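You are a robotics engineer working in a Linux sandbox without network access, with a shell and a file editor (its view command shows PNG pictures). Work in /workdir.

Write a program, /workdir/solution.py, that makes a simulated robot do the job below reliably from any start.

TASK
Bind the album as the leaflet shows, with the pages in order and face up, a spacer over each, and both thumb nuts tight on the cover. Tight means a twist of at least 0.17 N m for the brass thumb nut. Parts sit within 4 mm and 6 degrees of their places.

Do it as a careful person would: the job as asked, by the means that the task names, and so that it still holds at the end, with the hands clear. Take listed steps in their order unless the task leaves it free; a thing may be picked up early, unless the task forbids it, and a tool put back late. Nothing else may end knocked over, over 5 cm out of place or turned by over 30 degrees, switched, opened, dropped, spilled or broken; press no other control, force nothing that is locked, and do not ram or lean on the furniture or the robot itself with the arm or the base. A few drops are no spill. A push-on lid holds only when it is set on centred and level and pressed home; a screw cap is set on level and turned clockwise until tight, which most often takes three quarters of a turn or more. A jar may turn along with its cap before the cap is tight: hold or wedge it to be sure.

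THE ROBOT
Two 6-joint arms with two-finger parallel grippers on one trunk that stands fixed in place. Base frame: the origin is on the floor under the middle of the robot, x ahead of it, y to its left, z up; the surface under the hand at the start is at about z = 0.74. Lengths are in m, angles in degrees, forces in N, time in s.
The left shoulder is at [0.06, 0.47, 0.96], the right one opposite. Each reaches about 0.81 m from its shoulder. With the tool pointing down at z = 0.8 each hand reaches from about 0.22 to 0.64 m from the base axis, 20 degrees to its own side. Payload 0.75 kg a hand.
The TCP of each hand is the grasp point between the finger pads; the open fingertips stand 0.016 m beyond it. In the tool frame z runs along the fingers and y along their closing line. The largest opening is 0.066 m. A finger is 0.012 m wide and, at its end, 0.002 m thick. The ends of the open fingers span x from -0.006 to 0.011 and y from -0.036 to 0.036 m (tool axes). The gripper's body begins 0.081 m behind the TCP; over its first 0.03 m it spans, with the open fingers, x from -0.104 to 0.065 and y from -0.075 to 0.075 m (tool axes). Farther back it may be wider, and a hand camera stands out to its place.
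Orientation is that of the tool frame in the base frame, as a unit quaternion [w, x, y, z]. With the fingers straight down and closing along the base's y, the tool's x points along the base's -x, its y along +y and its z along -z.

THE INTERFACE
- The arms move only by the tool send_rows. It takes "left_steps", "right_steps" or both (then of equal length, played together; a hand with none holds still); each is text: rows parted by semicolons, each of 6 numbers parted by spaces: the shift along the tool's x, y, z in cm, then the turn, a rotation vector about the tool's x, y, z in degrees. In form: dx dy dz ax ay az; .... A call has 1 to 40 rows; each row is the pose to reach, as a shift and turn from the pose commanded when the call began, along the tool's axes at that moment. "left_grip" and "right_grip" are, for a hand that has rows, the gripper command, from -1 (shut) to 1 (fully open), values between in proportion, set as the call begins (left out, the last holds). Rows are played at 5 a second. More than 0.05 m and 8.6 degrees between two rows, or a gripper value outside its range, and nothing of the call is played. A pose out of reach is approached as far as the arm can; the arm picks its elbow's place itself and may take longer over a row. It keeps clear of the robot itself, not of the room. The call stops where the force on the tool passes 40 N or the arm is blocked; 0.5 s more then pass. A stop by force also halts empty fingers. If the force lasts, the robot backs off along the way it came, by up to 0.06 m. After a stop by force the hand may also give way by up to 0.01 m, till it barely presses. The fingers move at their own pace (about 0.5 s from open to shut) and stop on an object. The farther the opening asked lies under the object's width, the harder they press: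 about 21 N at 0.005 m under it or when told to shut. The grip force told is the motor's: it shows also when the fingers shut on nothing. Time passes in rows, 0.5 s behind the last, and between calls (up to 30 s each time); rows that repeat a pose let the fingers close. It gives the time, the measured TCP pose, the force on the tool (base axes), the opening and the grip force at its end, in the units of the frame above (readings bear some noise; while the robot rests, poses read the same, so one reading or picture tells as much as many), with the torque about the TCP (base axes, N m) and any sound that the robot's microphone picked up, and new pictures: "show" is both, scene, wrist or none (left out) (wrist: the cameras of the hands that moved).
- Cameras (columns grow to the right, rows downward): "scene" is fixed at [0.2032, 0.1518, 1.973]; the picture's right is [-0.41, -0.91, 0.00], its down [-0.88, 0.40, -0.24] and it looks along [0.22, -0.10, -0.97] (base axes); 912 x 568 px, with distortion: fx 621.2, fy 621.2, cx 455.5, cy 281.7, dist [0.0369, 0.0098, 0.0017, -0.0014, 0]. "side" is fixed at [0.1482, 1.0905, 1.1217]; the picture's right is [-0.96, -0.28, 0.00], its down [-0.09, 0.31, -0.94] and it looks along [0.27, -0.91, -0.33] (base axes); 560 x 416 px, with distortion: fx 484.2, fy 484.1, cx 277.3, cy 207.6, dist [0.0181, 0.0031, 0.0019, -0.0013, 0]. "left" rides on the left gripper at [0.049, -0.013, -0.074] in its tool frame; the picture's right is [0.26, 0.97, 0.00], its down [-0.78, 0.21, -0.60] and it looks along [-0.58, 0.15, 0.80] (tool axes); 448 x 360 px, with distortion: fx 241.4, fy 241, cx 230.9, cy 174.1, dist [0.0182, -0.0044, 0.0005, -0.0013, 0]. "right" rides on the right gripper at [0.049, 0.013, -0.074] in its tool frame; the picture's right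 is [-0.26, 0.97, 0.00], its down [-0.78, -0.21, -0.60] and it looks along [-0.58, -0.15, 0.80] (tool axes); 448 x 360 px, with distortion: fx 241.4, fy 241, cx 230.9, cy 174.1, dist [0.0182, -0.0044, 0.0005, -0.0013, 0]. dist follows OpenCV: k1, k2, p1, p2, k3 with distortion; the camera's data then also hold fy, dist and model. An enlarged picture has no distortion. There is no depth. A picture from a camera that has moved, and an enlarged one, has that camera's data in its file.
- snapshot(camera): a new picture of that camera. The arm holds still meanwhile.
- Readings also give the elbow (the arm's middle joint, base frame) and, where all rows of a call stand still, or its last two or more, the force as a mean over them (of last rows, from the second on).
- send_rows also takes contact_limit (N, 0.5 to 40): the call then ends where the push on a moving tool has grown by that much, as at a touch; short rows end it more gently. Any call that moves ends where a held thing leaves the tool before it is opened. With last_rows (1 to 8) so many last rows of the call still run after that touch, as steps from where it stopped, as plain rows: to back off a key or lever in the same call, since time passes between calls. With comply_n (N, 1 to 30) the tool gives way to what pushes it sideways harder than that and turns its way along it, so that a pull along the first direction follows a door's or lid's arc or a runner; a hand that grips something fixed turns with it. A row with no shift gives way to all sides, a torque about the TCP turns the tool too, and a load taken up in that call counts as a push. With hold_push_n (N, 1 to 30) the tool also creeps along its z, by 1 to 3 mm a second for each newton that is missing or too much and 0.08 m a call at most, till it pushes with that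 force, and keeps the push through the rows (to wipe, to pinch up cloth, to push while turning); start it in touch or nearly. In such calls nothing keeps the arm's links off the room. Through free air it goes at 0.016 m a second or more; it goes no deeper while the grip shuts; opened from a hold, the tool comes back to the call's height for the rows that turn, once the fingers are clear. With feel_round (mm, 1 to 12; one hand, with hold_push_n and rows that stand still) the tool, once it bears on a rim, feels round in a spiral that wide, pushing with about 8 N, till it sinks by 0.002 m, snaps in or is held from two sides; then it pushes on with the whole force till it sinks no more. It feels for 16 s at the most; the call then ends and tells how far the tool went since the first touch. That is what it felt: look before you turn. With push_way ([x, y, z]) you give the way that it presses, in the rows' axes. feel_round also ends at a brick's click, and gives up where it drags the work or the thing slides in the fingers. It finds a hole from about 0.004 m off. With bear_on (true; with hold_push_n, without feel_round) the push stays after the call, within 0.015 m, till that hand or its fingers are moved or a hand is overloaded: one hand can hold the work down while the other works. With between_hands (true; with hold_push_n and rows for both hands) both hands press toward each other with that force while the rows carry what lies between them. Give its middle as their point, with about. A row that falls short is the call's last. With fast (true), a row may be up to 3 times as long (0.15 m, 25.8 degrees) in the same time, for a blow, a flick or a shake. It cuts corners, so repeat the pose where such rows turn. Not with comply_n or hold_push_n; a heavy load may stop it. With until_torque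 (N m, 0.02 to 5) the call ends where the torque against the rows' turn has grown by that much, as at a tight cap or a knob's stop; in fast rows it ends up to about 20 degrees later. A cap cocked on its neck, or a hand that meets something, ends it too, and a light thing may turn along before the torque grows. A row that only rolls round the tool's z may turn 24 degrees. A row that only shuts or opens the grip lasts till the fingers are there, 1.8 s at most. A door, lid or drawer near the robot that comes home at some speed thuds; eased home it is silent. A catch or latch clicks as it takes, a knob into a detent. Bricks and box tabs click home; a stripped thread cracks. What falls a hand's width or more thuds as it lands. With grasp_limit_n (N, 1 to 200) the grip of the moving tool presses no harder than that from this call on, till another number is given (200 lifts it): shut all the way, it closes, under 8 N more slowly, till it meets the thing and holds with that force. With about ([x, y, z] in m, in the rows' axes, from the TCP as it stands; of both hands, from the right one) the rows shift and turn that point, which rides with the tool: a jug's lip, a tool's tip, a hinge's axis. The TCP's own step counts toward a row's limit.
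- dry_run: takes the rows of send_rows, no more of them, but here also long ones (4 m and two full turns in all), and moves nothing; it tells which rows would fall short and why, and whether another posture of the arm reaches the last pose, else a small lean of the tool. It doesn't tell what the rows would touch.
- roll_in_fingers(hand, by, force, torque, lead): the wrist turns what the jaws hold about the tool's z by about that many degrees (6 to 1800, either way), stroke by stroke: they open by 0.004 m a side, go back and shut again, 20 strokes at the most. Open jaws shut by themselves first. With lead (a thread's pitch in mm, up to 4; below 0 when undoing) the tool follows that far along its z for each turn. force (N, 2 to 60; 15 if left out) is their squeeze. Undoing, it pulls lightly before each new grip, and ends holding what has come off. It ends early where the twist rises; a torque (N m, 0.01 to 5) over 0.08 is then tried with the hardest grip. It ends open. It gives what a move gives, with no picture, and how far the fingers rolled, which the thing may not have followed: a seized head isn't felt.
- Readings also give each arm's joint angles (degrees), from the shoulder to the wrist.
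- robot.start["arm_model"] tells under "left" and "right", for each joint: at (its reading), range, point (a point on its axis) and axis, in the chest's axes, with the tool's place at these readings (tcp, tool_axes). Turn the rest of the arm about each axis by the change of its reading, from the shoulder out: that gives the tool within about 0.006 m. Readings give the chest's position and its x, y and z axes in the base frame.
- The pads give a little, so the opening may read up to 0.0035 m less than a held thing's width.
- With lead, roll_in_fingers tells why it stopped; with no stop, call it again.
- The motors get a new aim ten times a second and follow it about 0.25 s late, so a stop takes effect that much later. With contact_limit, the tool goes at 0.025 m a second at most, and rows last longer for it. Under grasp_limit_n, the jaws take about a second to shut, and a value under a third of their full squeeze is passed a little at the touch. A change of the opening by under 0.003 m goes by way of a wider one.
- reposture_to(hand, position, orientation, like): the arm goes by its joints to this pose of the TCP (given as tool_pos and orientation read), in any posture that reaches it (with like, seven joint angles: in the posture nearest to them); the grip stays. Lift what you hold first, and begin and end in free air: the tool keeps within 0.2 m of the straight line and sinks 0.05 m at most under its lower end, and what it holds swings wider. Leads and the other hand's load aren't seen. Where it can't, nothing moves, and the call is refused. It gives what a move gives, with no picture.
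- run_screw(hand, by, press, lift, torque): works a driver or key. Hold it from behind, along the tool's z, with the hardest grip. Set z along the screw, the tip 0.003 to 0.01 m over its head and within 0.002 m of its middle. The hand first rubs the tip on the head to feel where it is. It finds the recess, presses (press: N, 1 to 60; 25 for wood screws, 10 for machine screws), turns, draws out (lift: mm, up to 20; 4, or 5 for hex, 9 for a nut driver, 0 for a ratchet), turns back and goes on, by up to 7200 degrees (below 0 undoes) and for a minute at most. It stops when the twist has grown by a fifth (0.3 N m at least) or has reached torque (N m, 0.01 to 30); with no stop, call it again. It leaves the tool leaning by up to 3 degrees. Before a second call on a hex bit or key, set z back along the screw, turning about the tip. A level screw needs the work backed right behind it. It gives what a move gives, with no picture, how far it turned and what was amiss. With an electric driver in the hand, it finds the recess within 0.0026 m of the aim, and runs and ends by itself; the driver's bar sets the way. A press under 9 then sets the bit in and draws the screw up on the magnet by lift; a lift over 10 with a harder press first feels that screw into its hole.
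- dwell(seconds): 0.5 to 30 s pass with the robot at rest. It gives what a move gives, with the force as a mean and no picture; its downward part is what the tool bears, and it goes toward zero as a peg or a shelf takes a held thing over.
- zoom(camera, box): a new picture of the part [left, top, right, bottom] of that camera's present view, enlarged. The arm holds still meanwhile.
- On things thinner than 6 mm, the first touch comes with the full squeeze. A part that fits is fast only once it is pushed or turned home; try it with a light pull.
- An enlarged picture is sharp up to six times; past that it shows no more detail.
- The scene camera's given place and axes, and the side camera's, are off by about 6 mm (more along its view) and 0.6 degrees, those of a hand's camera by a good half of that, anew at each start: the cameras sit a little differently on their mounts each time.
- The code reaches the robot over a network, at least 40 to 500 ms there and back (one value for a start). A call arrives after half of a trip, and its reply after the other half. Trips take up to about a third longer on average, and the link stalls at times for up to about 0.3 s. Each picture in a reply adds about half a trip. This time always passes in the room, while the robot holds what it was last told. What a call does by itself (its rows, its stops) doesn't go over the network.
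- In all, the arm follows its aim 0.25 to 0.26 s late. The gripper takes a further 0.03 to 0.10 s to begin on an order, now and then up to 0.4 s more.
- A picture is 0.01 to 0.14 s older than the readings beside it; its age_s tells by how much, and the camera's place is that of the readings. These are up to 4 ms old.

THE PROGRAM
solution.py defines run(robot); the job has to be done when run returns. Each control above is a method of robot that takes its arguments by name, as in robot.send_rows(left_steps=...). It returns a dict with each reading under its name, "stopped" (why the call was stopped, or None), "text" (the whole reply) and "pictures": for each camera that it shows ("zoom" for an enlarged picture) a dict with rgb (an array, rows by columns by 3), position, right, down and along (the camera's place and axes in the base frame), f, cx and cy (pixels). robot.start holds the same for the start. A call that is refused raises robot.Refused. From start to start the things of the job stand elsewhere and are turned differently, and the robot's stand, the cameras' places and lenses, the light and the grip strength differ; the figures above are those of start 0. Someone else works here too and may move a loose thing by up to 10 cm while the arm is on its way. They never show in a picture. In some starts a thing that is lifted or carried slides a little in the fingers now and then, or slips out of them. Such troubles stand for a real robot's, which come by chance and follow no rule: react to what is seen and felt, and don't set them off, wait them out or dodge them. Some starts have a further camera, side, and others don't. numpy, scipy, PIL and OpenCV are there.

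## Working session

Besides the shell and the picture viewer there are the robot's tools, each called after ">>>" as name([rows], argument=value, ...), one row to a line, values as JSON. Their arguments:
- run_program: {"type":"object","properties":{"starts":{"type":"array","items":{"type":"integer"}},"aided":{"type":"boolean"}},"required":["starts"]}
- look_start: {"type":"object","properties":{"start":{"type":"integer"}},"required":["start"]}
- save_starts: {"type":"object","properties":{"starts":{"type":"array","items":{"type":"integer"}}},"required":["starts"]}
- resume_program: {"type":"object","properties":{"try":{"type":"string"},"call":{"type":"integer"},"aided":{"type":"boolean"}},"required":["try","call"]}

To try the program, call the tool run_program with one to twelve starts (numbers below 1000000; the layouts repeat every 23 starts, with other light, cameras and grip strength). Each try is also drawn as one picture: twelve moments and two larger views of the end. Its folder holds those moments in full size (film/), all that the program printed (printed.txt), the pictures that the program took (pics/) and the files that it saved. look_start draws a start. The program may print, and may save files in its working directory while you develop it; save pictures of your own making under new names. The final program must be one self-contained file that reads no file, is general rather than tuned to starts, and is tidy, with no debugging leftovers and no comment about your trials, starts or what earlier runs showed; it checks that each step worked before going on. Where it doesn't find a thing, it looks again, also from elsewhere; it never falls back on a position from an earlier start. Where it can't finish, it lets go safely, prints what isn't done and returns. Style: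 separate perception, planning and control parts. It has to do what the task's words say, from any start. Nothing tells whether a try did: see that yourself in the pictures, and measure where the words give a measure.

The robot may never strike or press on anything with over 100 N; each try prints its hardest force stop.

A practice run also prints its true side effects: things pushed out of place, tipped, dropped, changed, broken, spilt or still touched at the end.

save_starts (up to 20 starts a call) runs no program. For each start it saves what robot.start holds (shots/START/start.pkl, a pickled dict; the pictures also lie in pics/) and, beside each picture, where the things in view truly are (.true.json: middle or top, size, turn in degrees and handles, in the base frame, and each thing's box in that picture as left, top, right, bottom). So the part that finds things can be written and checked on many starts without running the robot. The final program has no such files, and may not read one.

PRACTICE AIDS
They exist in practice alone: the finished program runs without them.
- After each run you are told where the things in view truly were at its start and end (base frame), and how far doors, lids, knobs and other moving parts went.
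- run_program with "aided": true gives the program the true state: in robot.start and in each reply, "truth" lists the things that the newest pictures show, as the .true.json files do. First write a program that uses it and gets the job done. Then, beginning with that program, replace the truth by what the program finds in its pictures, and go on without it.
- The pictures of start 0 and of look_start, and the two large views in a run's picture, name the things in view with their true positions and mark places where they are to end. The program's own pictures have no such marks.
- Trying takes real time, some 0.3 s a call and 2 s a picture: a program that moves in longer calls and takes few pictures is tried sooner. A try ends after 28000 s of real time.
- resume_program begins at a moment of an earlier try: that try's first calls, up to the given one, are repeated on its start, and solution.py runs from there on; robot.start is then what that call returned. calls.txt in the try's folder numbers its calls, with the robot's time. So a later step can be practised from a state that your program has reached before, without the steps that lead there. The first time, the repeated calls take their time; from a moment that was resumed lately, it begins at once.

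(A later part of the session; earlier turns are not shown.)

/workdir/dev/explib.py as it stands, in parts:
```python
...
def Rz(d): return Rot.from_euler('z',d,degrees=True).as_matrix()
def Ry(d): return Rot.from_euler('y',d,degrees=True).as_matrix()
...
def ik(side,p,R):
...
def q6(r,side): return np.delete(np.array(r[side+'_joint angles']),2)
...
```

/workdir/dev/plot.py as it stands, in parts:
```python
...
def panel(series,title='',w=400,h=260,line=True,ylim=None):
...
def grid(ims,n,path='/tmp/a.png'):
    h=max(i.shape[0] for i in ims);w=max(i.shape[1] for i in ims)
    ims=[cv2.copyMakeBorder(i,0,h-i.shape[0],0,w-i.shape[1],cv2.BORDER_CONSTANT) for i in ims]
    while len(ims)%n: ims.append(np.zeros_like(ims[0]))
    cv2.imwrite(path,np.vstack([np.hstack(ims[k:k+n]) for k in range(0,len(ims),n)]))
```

```bash
cd /workdir && ls && ls dev runs && cat dev/explib.py && cat dev/gridlib.py && cat dev/e9.py && cat dev/plot.py
```

```text
dev
pics
runs
shots
solution.py
start0
dev:
e1.py
e2.py
e3.py
e4.py
e5.py
e6.py
e7.py
e8.py
e9.py
explib.py
gridlib.py
plot.py

runs:
003_start0
004_start0
005_start0
005_start10
005_start5
006_start5
007_start5
008_start5
009_start5
010_start3
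011_start7
012_start0
012_start12
012_start5
012_start9
import numpy as np, cv2, pickle
from scipy.spatial.transform import Rotation as Rot
def q2R(q): return Rot.from_quat([q[1],q[2],q[3],q[0]]).as_matrix()
def R2q(R):
    x,y,z,w=Rot.from_matrix(R).as_quat(); return [float(w),float(x),float(y),float(z)]
DOWN=np.diag([-1.,1,-1])
def Rz(d): return Rot.from_euler('z',d,degrees=True).as_matrix()
def Ry(d): return Rot.from_euler('y',d,degrees=True).as_matrix()
def Rx(d): return Rot.from_euler('x',d,degrees=True).as_matrix()
LOG=[]
class H:
    def __init__(s,robot,side):
        s.r=robot;s.side=side;s.last=robot.start
        s.p=np.array(robot.start[side+'_tool_pos']);s.R=DOWN.copy()
    def pos(s): return np.array(s.last[s.side+'_tool_pos'])
    def rot(s): return q2R(s.last[s.side+'_orientation'])
    def rec(s,tag,r):
        s.last=r; LOG.append((tag,s.side,s.p.copy(),s.R.copy(),r)); return r
    def rows(s,p,R,step=0.04,ang=8,hold=0):
        d=s.R.T@(np.array(p)-s.p); w=Rot.from_matrix(s.R.T@R).as_rotvec(degrees=True)
        n=int(max(1,np.ceil(np.linalg.norm(d)/step),np.ceil(np.linalg.norm(w)/ang)))
        return ';'.join(' '.join(f'{v:.4f}' for v in np.r_[d*100*min(1,k/n),w*min(1,k/n)]) for k in range(1,n+1+hold))
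    def go(s,p,R=None,tag='go',step=0.04,hold=0,grip=None,**kw):
        R=s.R if R is None else R
        a={s.side+'_steps':s.rows(p,R,step,hold=hold)}
        if grip is not None:a[s.side+'_grip']=grip
        r=s.r.send_rows(**a,**kw); s.p=np.array(p,float);s.R=R
        return s.rec(tag,r)
    def repo(s,p,R):
        r=s.r.reposture_to(hand=s.side,position=[float(v) for v in p],orientation=R2q(R)); s.p=np.array(p,float);s.R=R
        return s.rec('repo',r)
    def err(s):
        return f"dp {np.round((s.pos()-s.p)*1000,1)} dr {np.round(Rot.from_matrix(s.rot()@s.R.T).as_rotvec(degrees=True),1)} q {s.last[s.side+'_joint angles']} F {s.last[s.side+'_force']} M {s.last[s.side+'_moment']} t {s.last['t']}"
    def zoom(s,box,tag='zoom',cam=None):
        r=s.r.zoom(camera=cam or s.side,box=box); LOG.append((tag,s.side,s.p.copy(),s.R.copy(),r)); return r['pictures']['zoom']
def save(): pickle.dump(LOG,open('log.pkl','wb'))
L3=0.2
def fk(side,q):
    m=-1 if side=='left' else 1
    A=Rz(m*q[0]); S=np.array([0.06,-0.47*m,0.96])
    E=S+A@Ry(q[1])@[0.06,0,0.3]; B=A@Ry(q[1]+q[2]); W=E+B@[0,0,0.3]
    R=B@Rz(m*q[3])@Ry(q[4])@Rz(m*q[5])
    return W+R@[0,0,L3],R
def ik(side,p,R):
    m=-1 if side=='left' else 1
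    W=np.array(p)-R@[0,0,L3]-[0.06,-0.47*m,0.96]
    az=np.degrees(np.arctan2(W[1],W[0])); r=np.hypot(W[0],W[1]); d=np.linalg.norm(W)
    a=np.hypot(.06,.3); off=np.degrees(np.arctan2(.06,.3))
    e=np.degrees(np.arccos(np.clip((d*d-a*a-.09)/(2*a*.3),-1,1)))
    q1=np.degrees(np.arctan2(r,W[2])-np.arctan2(.3*np.sin(np.radians(e)),a+.3*np.cos(np.radians(e))))-off
    q2=e+off
    M=(Rz(az)@Ry(q1+q2)).T@R
    q4=np.degrees(np.arccos(M[2,2])); q3=np.degrees(np.arctan2(M[1,2],M[0,2])); q5=np.degrees(np.arctan2(M[2,1],-M[2,0]))
    return np.array([m*az,q1,q2,m*q3,q4,m*q5])
def q6(r,side): return np.delete(np.array(r[side+'_joint angles']),2)
def jac(side,q):
    p,R=fk(side,q);J=np.zeros((6,6))
    for j in range(6):
        d=np.array(q,float);d[j]+=1e-3;p2,R2=fk(side,d)
        J[:3,j]=(p2-p)/np.radians(1e-3);J[3:,j]=Rot.from_matrix(R2@R.T).as_rotvec()/np.radians(1e-3)
    return J
def proj(p,X):
    d=np.asarray(X,float)-p['position']; z=d@p['along']; x=(d@p['right'])/z; y=(d@p['down'])/z
    if 'dist' in p:
        k1,k2,p1,p2,_=p['dist']; r=x*x+y*y; g=1+k1*r+k2*r*r
        x,y=x*g+2*p1*x*y+p2*(r+2*x*x), y*g+p1*(r+2*y*y)+2*p2*x*y
    return np.stack([p['cx']+p['f']*x,p['cy']+p.get('fy',p['f'])*y],-1)
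def rectify(p,c,yaw,z,hw,hh,res):
    u,v=np.meshgrid(np.arange(-hw,hw,res),-np.arange(-hh,hh,res))
    X=np.stack([u,v,0*u],-1)@Rz(yaw).T+[c[0],c[1],z]
    m=proj(p,X).astype(np.float32)
    return cv2.remap(p['rgb'],m[...,0],m[...,1],cv2.INTER_CUBIC)
from explib import *
from scipy.optimize import least_squares
def ridges(p,sig=1.0,thr=0.012):
    rgb=p['rgb'].astype(np.float32); g=rgb.mean(2); s=np.log(g+8)
    y,x=np.mgrid[-10:11,-10:11]; NO=16; B=[]
    for a in np.arange(NO)*np.pi/NO:
        n=x*np.cos(a)+y*np.sin(a);t=-x*np.sin(a)+y*np.cos(a); G=np.exp(-n*n/2/1.1**2-t*t/2/4.0**2)
        k=(1-n*n/1.1**2)*G; k-=G*k.sum()/G.sum(); B.append(cv2.filter2D(s,-1,(k/abs(k).sum()*2).astype(np.float32)))
    B=np.array(B); best=B.max(0); ib=B.argmax(0)
    sm=cv2.GaussianBlur(s,(0,0),1.0)
    bl=cv2.GaussianBlur(rgb,(0,0),1.5); sat=(bl.max(2)-bl.min(2))/(bl.max(2)+8)
    rng=cv2.dilate(sm,np.ones((9,9)))-cv2.erode(sm,np.ones((9,9)))
    ok=(sat<0.3)&(rng<0.42)&(g<170)
    ok[:5]=ok[-5:]=False;ok[:,:5]=ok[:,-5:]=False
    noise=1.48*np.median(abs(B[::4][:,ok])); ok&=best>max(3.2*noise,0.012)
    v,u=np.nonzero(ok); i=ib[v,u]; l,m,r=B[i-1,v,u],best[v,u],B[(i+1)%NO,v,u]
    a=(i+0.5*(l-r)/np.minimum(l-2*m+r,-1e-9))*np.pi/NO; nx,ny=np.cos(a),np.sin(a)
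    from scipy.ndimage import map_coordinates as mc
    l=mc(best,[v-ny,u-nx],order=1);r=mc(best,[v+ny,u+nx],order=1); t=0.5*(l-r)/np.minimum(l-2*m+r,-1e-9)
    k=(m>l)&(m>r)&(abs(mc(sm,[v-3*ny,u-3*nx],order=1)-mc(sm,[v+3*ny,u+3*nx],order=1))<1.2*m)
    return np.c_[u+t*nx,v+t*ny][k],np.c_[nx,ny][k],m[k]
def rays(p,uv):
    K=np.array([[p['f'],0,p['cx']],[0,p.get('fy',p['f']),p['cy']],[0,0,1]])
    xy=cv2.undistortPoints(np.asarray(uv,float).reshape(-1,1,2),K,np.array(p.get('dist',np.zeros(5)),float)).reshape(-1,2)
    return np.c_[xy,np.ones(len(xy))]
def camR(p):
    R=np.c_[p['right'],p['down'],p['along']];u,_,v=np.linalg.svd(R);return u@v
def gridpose(p,yaw=0,S=0.0254,dbg=False):
    uv,n,w=ridges(p,thr=0.006); d=rays(p,uv); tn=np.c_[-n[:,1],n[:,0],0*w]
    N=np.cross(d,tn);N/=np.linalg.norm(N,axis=1)[:,None]
    R=camR(p);c=np.array(p['position'],float)
    D=d@R.T; keep=D[:,2]<-0.35*np.linalg.norm(D,axis=1); d,N,w,uv=d[keep],N[keep],np.minimum(w[keep],0.08),uv[keep]
    if yaw is None:
        Nw=N@R.T; a=np.arctan2(Nw[:,1],Nw[:,0]); yaw=np.degrees(np.angle((w*np.exp(4j*a)).sum())/4)
    G=Rz(yaw); R=G.T@R; c=G.T@c
    for sc in (0.15,0.1,0.06,0.04,0.04):
      for it in range(3):
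        Nw=N@R.T; k=(abs(Nw[:,0])>abs(Nw[:,1])).astype(int); e=np.eye(3)[k]; r=(Nw*e).sum(1); J=np.cross(Nw,e); W=w/(1+(r/sc)**2)**2
        R=Rot.from_rotvec(-np.linalg.solve(J.T@(J*W[:,None]),J.T@(W*r))).as_matrix()@R
    good=abs(r)<0.12; d,k,w,uv=d[good],1-k[good],w[good],uv[good]
    D=d@R.T; u=-D[np.arange(len(k)),k]/D[:,2]; near=w/(1+(np.hypot(D[:,0],D[:,1])/D[:,2])**4)
    hs=(c[2]-0.74)+np.arange(-0.02,0.02,0.0005)
    Z=np.array([[(near*np.exp(2j*np.pi*h*u/S))[k==a].sum() for a in (0,1)] for h in hs]); i=abs(Z).sum(1).argmax()
    ph=-np.angle(Z[i])/2/np.pi*S; c2=np.r_[ph+np.round((c[:2]-ph)/S)*S,hs[i]]
    for sc in (3,2,1,0.6,0.5,0.5):
      for it in range(2):
        D=d@R.T; e=np.eye(3)[k]; X=(D*e).sum(1)*(-c2[2]/D[:,2])+c2[k]; L=np.round(X/S)*S
        m=e*c2[2]+np.outer(L-c2[k],[0,0,1]); nm=np.linalg.norm((m@R)[:,:2],axis=1)/p['f']
        r=(m*D).sum(1)/nm; J=np.c_[np.cross(D,m),-D[:,2:3]*e[:,:2],(D*e).sum(1)]/nm[:,None]; W=w/w.mean()/(1+(r/sc)**2)**2
        Hs=J.T@(J*W[:,None]); x=-np.linalg.solve(Hs,J.T@(W*r)); R=Rot.from_rotvec(x[:3]).as_matrix()@R; c2=c2+x[3:]
    info=dict(n=len(r),inl=int((abs(r)<0.8).sum()),rms=r[abs(r)<0.8].std(),sd=np.sqrt(np.diag(np.linalg.inv(Hs)))*0.4,yaw=yaw,uv=uv,r=r)
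    return G@R,G@c2+[0,0,0.74],info
def run(robot):
    rng=np.random.default_rng(int(robot.start['left_tool_pos'][0]*1e4))
    hands={'left':H(robot,'left'),'right':H(robot,'right')}
    for side,m in (('left',1),('right',-1)): hands[side].repo([0.22,0.62*m,1.0],DOWN)
    for side,m in (('left',1),('right',-1)):
        A=hands[side]
        def goq(q,tag,**kw):
            qa=ik(side,A.p,A.R); n=int(max(1,np.ceil(abs(q-qa).max()/3.5),np.ceil(abs(q-qa)[1:3].sum()/4.5),np.ceil(abs(q-qa).sum()/8))); rows=[]
            n=min(n,40)
            for k in range(1,n+1):
                p,R=fk(side,qa+(q-qa)*k/n); rows.append(' '.join(f'{v:.4f}' for v in np.r_[A.R.T@(p-A.p)*100,Rot.from_matrix(A.R.T@R).as_rotvec(degrees=True)]))
            r=robot.send_rows(**{side+'_steps':';'.join(rows)},**kw);A.p,A.R=p,R;A.rec(tag,r)
        n=0
        while n<9:
            p=np.array([rng.uniform(0.3,0.56),m*rng.uniform(-0.03,0.55),rng.uniform(0.87,0.9)])
            az=np.degrees(np.arctan2(p[1]-0.47*m,p[0]-0.06)); R=Rz(az)@Ry(-rng.uniform(0,30)*(n%2))@Rx(rng.uniform(-12,12)*(n%2))@Rz(rng.uniform(-60,60))@DOWN
            q=ik(side,p,R)
            if np.linalg.norm(fk(side,q)[0]-p)>1e-4 or q[2]<30: continue
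            n+=1
            A.repo(p,R)
            for k in range(4):
                s=rng.choice([-1,1],6); q=ik(side,p,R)+s*1.3
                goq(q-s*3,'pre'); goq(q,'step',show='wrist' if k==0 else 'none')
        A.repo([0.40,0.47*m,1.15],Ry(-80)@DOWN)
        for g in (1,0.3,-0.3,-1): A.go(A.p,grip=g,hold=3,tag='finger',show='wrist'); A.zoom([110,70,340,254],tag='fzoom')
        A.go(A.p,grip=1)
        A.repo([0.22,0.62*m,1.0],DOWN)
    save()
import numpy as np, cv2
COL=[(200,0,0),(0,0,220),(0,150,0),(200,0,200),(0,140,200),(0,0,0),(160,160,0)]
def panel(series,title='',w=400,h=260,line=True,ylim=None):
    im=np.full((h,w,3),255,np.uint8)
    X=np.concatenate([np.asarray(s[0],float) for s in series]);Y=np.concatenate([np.asarray(s[1],float) for s in series])
    x0,x1=np.nanmin(X),np.nanmax(X);y0,y1=(np.nanmin(Y),np.nanmax(Y)) if ylim is None else ylim
    if x1==x0:x1+=1
    if y1==y0:y1+=1
    f=lambda x,y:(int(42+(x-x0)/(x1-x0)*(w-50)),int(h-18-(y-y0)/(y1-y0)*(h-36)))
    for k in range(5):
        y=y0+(y1-y0)*k/4;x=x0+(x1-x0)*k/4
        cv2.line(im,f(x0,y),f(x1,y),(225,225,225));cv2.putText(im,f'{y:.3g}',(0,f(x0,y)[1]+4),0,.35,(0,0,0))
        cv2.line(im,f(x,y0),f(x,y1),(225,225,225));cv2.putText(im,f'{x:.3g}',(min(w-35,f(x,y0)[0]-10),h-4),0,.35,(0,0,0))
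    if y0<0<y1: cv2.line(im,f(x0,0),f(x1,0),(150,150,150))
    for i,s in enumerate(series):
        P=[f(a,b) for a,b in zip(s[0],s[1]) if np.isfinite(b)]
        for p in P: cv2.circle(im,p,2,COL[i%7],-1)
        if line: cv2.polylines(im,[np.array(P)],False,COL[i%7],1,cv2.LINE_AA)
    cv2.putText(im,title,(45,12),0,.42,(0,0,0));return im
def grid(ims,n,path='/tmp/a.png'):
    h=max(i.shape[0] for i in ims);w=max(i.shape[1] for i in ims)
    ims=[cv2.copyMakeBorder(i,0,h-i.shape[0],0,w-i.shape[1],cv2.BORDER_CONSTANT) for i in ims]
    while len(ims)%n: ims.append(np.zeros_like(ims[0]))
    cv2.imwrite(path,np.vstack([np.hstack(ims[k:k+n]) for k in range(0,len(ims),n)]))
```

View /workdir/start0/pics/000_scene.png

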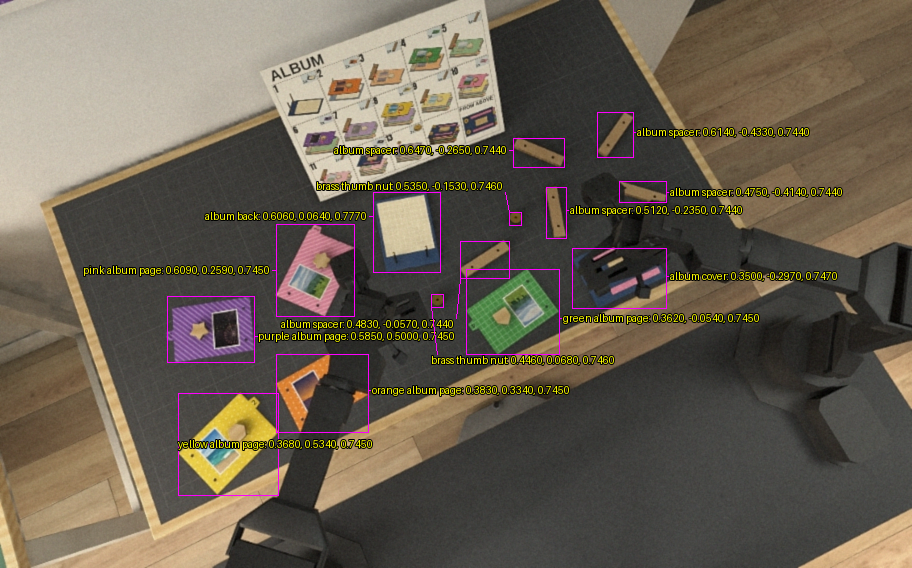

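```bash
cd /workdir && cat > dev/layouts.py <<'EOF'
import json,glob,numpy as np,cv2
def things(s):
    T={}
    for f in sorted(glob.glob(f'/workdir/shots/{s}/pics/000_*.true.json')):
        for t in json.load(open(f))['things']:
            T[(t['name'],tuple(t['centre']))]=t
    return list(T.values())
if __name__=='__main__':
    ims=[]
    col={'orange':(0,140,255),'green':(0,170,0),'purple':(160,0,120),'yellow':(0,210,230),'pink':(180,130,255),'back':(200,60,0),'cover':(120,30,0),'spacer':(60,100,140),'nut':(0,120,160)}
    for s in range(23):
        im=np.full((250,400,3),255,np.uint8)
        f=lambda p:(int(200-p[1]*280),int(250-(p[0]-0.02)*280))
        for m in (1,-1):
            cv2.circle(im,f((0.06,0.47*m)),int(0.6*280),(200,200,200))
        for t in things(s):
            c=np.array(t['centre'][:2]);a=np.radians(t['yaw']);ex=np.array([np.cos(a),np.sin(a)]);ey=np.array([-ex[1],ex[0]])
            k=[v for n,v in col.items() if n in t['name']];k=k[0] if k else (0,0,0)
            sz=t['size']
            P=[f(c+ex*sz[0]/2*i+ey*sz[1]/2*j) for i,j in((1,1),(1,-1),(-1,-1),(-1,1))]
            cv2.polylines(im,[np.array(P)],True,k,2)
            if any(n in t['name'] for n in('page','back','cover')):
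                for j in(1,-1): cv2.circle(im,f(c-ex*(sz[0]/2-0.015)+ey*0.032*j),2,(0,0,0),-1)
        cv2.putText(im,str(s),(5,20),0,.6,(0,0,0),2);ims.append(im)
    from plot import grid
    grid(ims,4,'/tmp/a.png')
EOF
cd dev && python layouts.py && python -c "
from layouts import *
for t in things(0): print(t)
"
```

```text
{'name': 'album back', 'centre': [0.606, 0.064, 0.777], 'size': [0.156, 0.112, 0.073], 'yaw': -14.0, 'tilt': 0, 'foot_top_z': [0.74, 0.813], 'box': [177, 177, 256, 218]}
{'name': 'orange album page', 'centre': [0.383, 0.334, 0.745], 'size': [0.165, 0.108, 0.011], 'yaw': -85.0, 'tilt': 0, 'foot_top_z': [0.74, 0.751], 'box': [230, 245, 308, 289]}
{'name': 'album spacer', 'centre': [0.483, -0.057, 0.744], 'size': [0.022, 0.108, 0.009], 'yaw': -172.0, 'tilt': 0, 'foot_top_z': [0.74, 0.749], 'box': [272, 187, 286, 203]}
{'name': 'green album page', 'centre': [0.362, -0.054, 0.745], 'size': [0.165, 0.108, 0.011], 'yaw': 100.0, 'tilt': 0, 'foot_top_z': [0.74, 0.751], 'box': [302, 189, 347, 211]}
{'name': 'album spacer', 'centre': [0.647, -0.265, 0.744], 'size': [0.022, 0.108, 0.009], 'yaw': 130.0, 'tilt': 0, 'foot_top_z': [0.74, 0.749], 'box': [228, 166, 264, 174]}
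{'name': 'purple album page', 'centre': [0.585, 0.5, 0.745], 'size': [0.165, 0.108, 0.011], 'yaw': 74.0, 'tilt': 0, 'foot_top_z': [0.74, 0.751], 'box': [60, 264, 182, 324]}
{'name': 'album spacer', 'centre': [0.614, -0.433, 0.744], 'size': [0.022, 0.108, 0.009], 'yaw': 30.0, 'tilt': 0, 'foot_top_z': [0.74, 0.749], 'box': [266, 154, 280, 163]}
{'name': 'yellow album page', 'centre': [0.368, 0.534, 0.745], 'size': [0.165, 0.108, 0.011], 'yaw': -68.0, 'tilt': 0, 'foot_top_z': [0.74, 0.751], 'box': [199, 295, 285, 365]}
{'name': 'album spacer', 'centre': [0.512, -0.235, 0.744], 'size': [0.022, 0.108, 0.009], 'yaw': 72.0, 'tilt': 0, 'foot_top_z': [0.74, 0.749], 'box': [269, 171, 305, 181]}
{'name': 'pink album page', 'centre': [0.609, 0.259, 0.745], 'size': [0.165, 0.108, 0.011], 'yaw': -48.0, 'tilt': 0, 'foot_top_z': [0.74, 0.751], 'box': [144, 220, 216, 255]}
{'name': 'album spacer', 'centre': [0.475, -0.414, 0.744], 'size': [0.022, 0.108, 0.009], 'yaw': -43.0, 'tilt': 0, 'foot_top_z': [0.74, 0.749], 'box': [296, 159, 328, 167]}
{'name': 'album cover', 'centre': [0.35, -0.297, 0.747], 'size': [0.156, 0.112, 0.014], 'yaw': -90.0, 'tilt': 0, 'foot_top_z': [0.74, 0.754], 'box': [321, 167, 367, 184]}
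{'name': 'brass thumb nut', 'centre': [0.446, 0.068, 0.746], 'size': [0.024, 0.024, 0.012], 'yaw': -165.0, 'tilt': 0, 'foot_top_z': [0.74, 0.752], 'box': [275, 206, 285, 214]}
{'name': 'brass thumb nut', 'centre': [0.535, -0.153, 0.746], 'size': [0.024, 0.024, 0.012], 'yaw': -19.0, 'tilt': 0, 'foot_top_z': [0.74, 0.752], 'box': [267, 179, 275, 185]}
```

View /tmp/a.png

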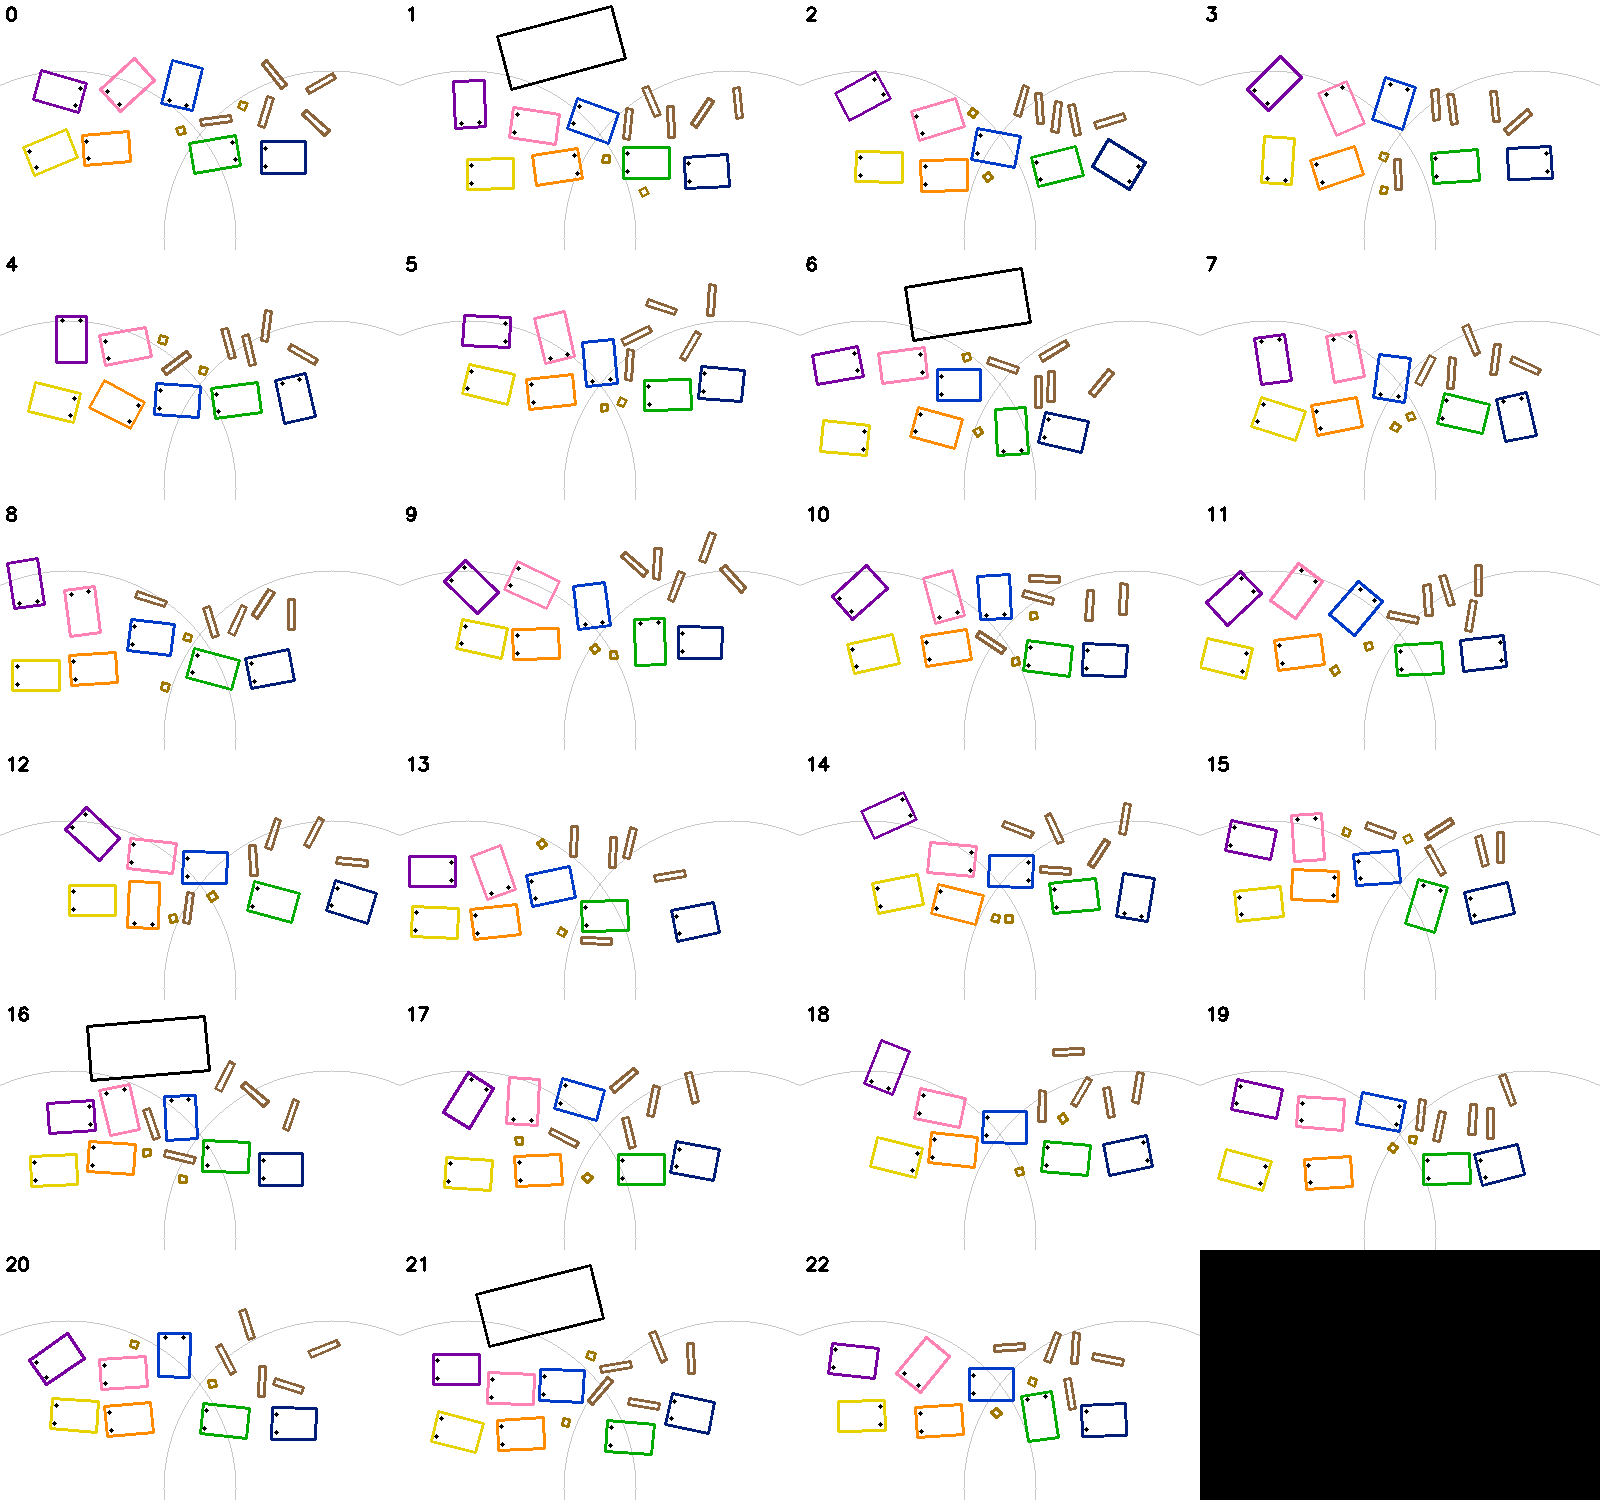

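```bash
cd /workdir/dev && cat > a12.py <<'EOF'
from explib import *
from plot import *
import glob
def grav(side,q):
    # torque arms (m) of unit weights at elbow, wrist, tcp about each joint
    m=-1 if side=='left' else 1
    A=Rz(m*q[0]); S=np.array([0.06,-0.47*m,0.96])
    E=S+A@Ry(q[1])@[0.06,0,0.3]; B=A@Ry(q[1]+q[2]); W=E+B@[0,0,0.3]
    C=B@Rz(m*q[3]); R=C@Ry(q[4])@Rz(m*q[5]); T=W+R@[0,0,0.2]
    ax=[m*np.array([0,0,1.]),A[:,1],A[:,1],m*B[:,2],C[:,1],m*R[:,2]]; o=[S,S,E,W,W,W]
    g=np.array([0,0,-1.])
    t=lambda j,v:ax[j]@np.cross(v,g)
    return dict(j1=[t(1,E-S),t(1,W-E),t(1,T-W)],j2=[t(2,W-E),t(2,T-W)],j3=[t(3,T-W)],j4=[t(4,T-W)],j5=[t(5,R[:,0])],j0=[])
ims=[]
for s in (0,5,9,12):
    L=pickle.load(open(f'../runs/012_start{s}/log.pkl','rb'))
    for side in('left','right'):
        rows=[];prev=None
        for tag,sd,p,R,r in L:
            if sd!=side or tag not in('pre','step','repo'):continue
            qa=ik(side,p,R); q=q6(r,side)
            if tag in('step','pre') and prev is not None: rows.append((qa,q,np.sign(qa-prev[0])*(abs(qa-prev[0])>2),tag))
            prev=(qa,q)
        rows=[r for r in rows if r[3]=='step']
        out=f'{s:2d} {side:5s}'
        for j in range(6):
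            G=np.array([grav(side,r[0])[f'j{j}'] for r in rows]).reshape(len(rows),-1); sg=np.array([r[2][j] for r in rows]); y=np.array([r[1][j]-r[0][j] for r in rows])
            g=G.sum(1) if j not in(1,2) else G@([1,0.6,0.3] if j==1 else [1,0.6])
            A=np.c_[np.ones(len(y)),g,-sg]
            if j==0:A=A[:,[0,2]]
            x,*_=np.linalg.lstsq(A,y,rcond=None); out+=f' | j{j} {np.round(x,2)} {np.std(y-A@x):.2f}'
            if j in(1,2,4) and side=='right': ims.append(panel([(g[sg>0],y[sg>0]),(g[sg<0],y[sg<0])],f'{s} {side} j{j}',line=False))
        print(out)
grid(ims,3)
EOF
python a12.py
```

```text
 0 left  | j0 [-0.01  0.31] 0.13 | j1 [0.08 3.14 0.64] 0.15 | j2 [-0.06  1.8   0.45] 0.13 | j3 [-0.02  3.39  0.16] 0.23 | j4 [0.02 1.9  0.08] 0.15 | j5 [-0.07  0.18  0.28] 0.30
 0 right | j0 [-0.01  0.24] 0.11 | j1 [-0.03  3.79  0.68] 0.25 | j2 [ 1.23 -3.22  0.44] 0.35 | j3 [-0.04  3.91  0.1 ] 0.18 | j4 [0.04 1.97 0.16] 0.21 | j5 [-0.06  0.21  0.25] 0.27
 5 left  | j0 [0.03 0.29] 0.16 | j1 [0.11 3.06 0.59] 0.18 | j2 [ 0.44 -0.06  0.45] 0.18 | j3 [-0.05  2.32  0.13] 0.21 | j4 [0.02 2.85 0.1 ] 0.20 | j5 [ 0.   -0.21  0.37] 0.34
 5 right | j0 [0.04 0.28] 0.10 | j1 [0.18 3.1  0.67] 0.17 | j2 [ 1.07 -2.56  0.53] 0.19 | j3 [0.01 4.52 0.18] 0.15 | j4 [0.01 4.71 0.13] 0.15 | j5 [0.03 0.56 0.27] 0.20
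 9 left  | j0 [-0.02  0.27] 0.15 | j1 [0.13 2.94 0.63] 0.19 | j2 [ 0.91 -1.53  0.5 ] 0.20 | j3 [-0.04  3.86  0.2 ] 0.21 | j4 [-0.01  3.21  0.12] 0.17 | j5 [-0.06  0.42  0.28] 0.28
 9 right | j0 [0.   0.28] 0.13 | j1 [-0.12  3.92  0.71] 0.17 | j2 [ 1.09 -2.35  0.55] 0.22 | j3 [-0.02  3.8   0.15] 0.20 | j4 [0.01 1.31 0.14] 0.18 | j5 [-0.01  0.04  0.31] 0.24
12 left  | j0 [-0.04  0.28] 0.10 | j1 [0.3  2.67 0.72] 0.19 | j2 [0.07 1.31 0.44] 0.21 | j3 [-0.03  3.27  0.19] 0.13 | j4 [-0.02  2.44  0.13] 0.18 | j5 [-0.09  0.49  0.25] 0.17
12 right | j0 [-0.    0.19] 0.12 | j1 [0.08 3.25 0.63] 0.19 | j2 [-0.04  1.68  0.37] 0.20 | j3 [0.03 1.44 0.19] 0.13 | j4 [0.05 0.57 0.2 ] 0.20 | j5 [-0.06  0.25  0.31] 0.18
```

View /tmp/a.png

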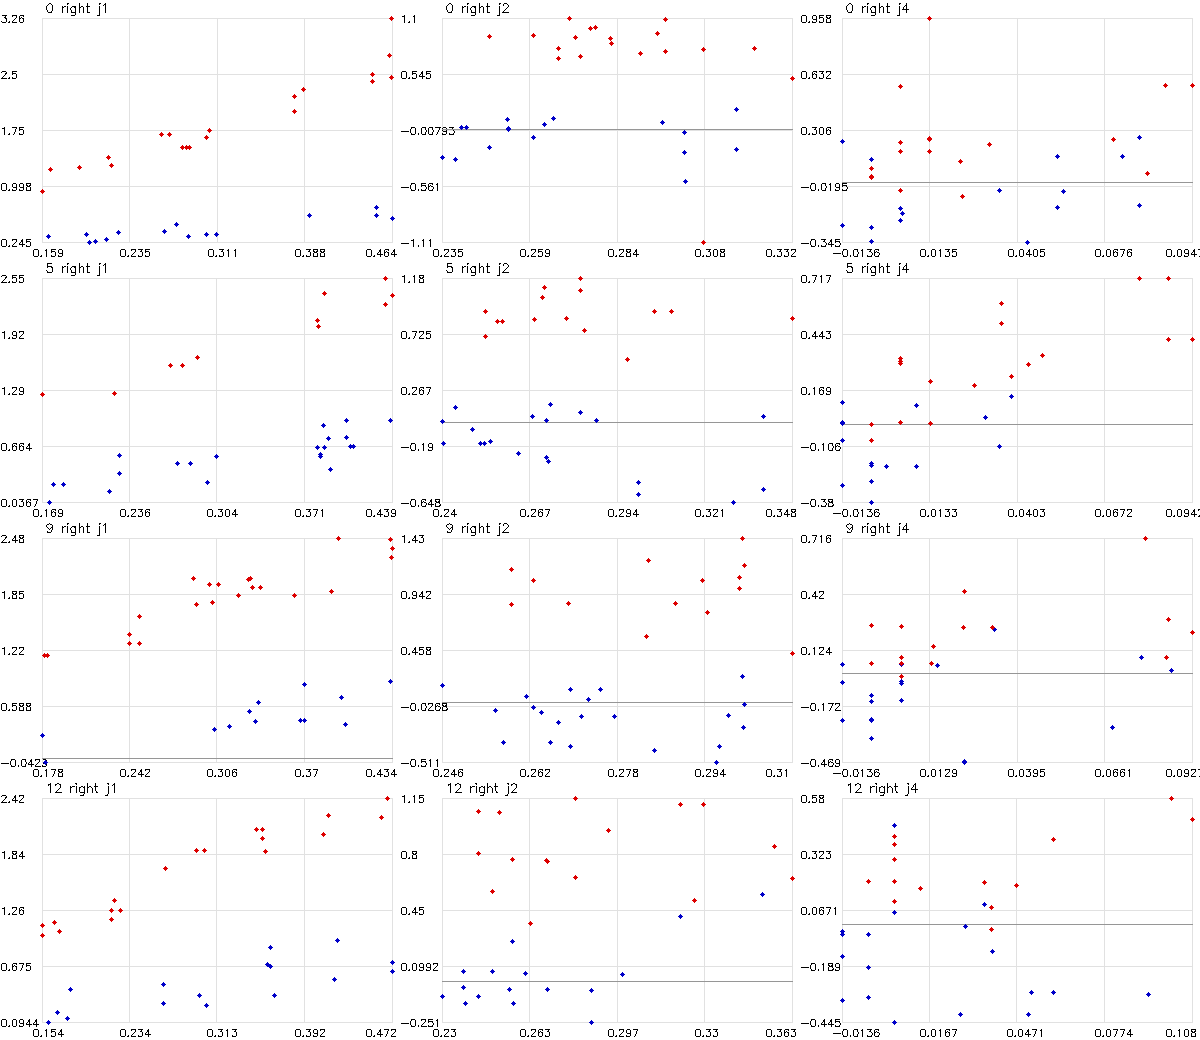

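```bash
cd /workdir/dev && cat > a13.py <<'EOF'
from explib import *
from plot import *
ims=[]
for s in (0,5,9,12):
    L=pickle.load(open(f'../runs/012_start{s}/log.pkl','rb'))
    F=[(sd,r) for tag,sd,p,R,r in L if tag=='finger']
    for k in ((0,1,2,3) if s==0 else (0,2,4,6)):
        sd,r=F[k]; ims.append(r['pictures'][sd]['rgb'][...,::-1].copy()); print(s,sd,r[sd+'_opening'])
grid(ims,4)
EOF
python a13.py
```

```text
0 left 0.066
0 left 0.043
0 left 0.023
0 left 0.0
5 left 0.0659
5 left 0.023
5 right 0.0659
5 right 0.023
9 left 0.0661
9 left 0.0229
9 right 0.0661
9 right 0.0229
12 left 0.0659
12 left 0.0229
12 right 0.0659
12 right 0.0229
```

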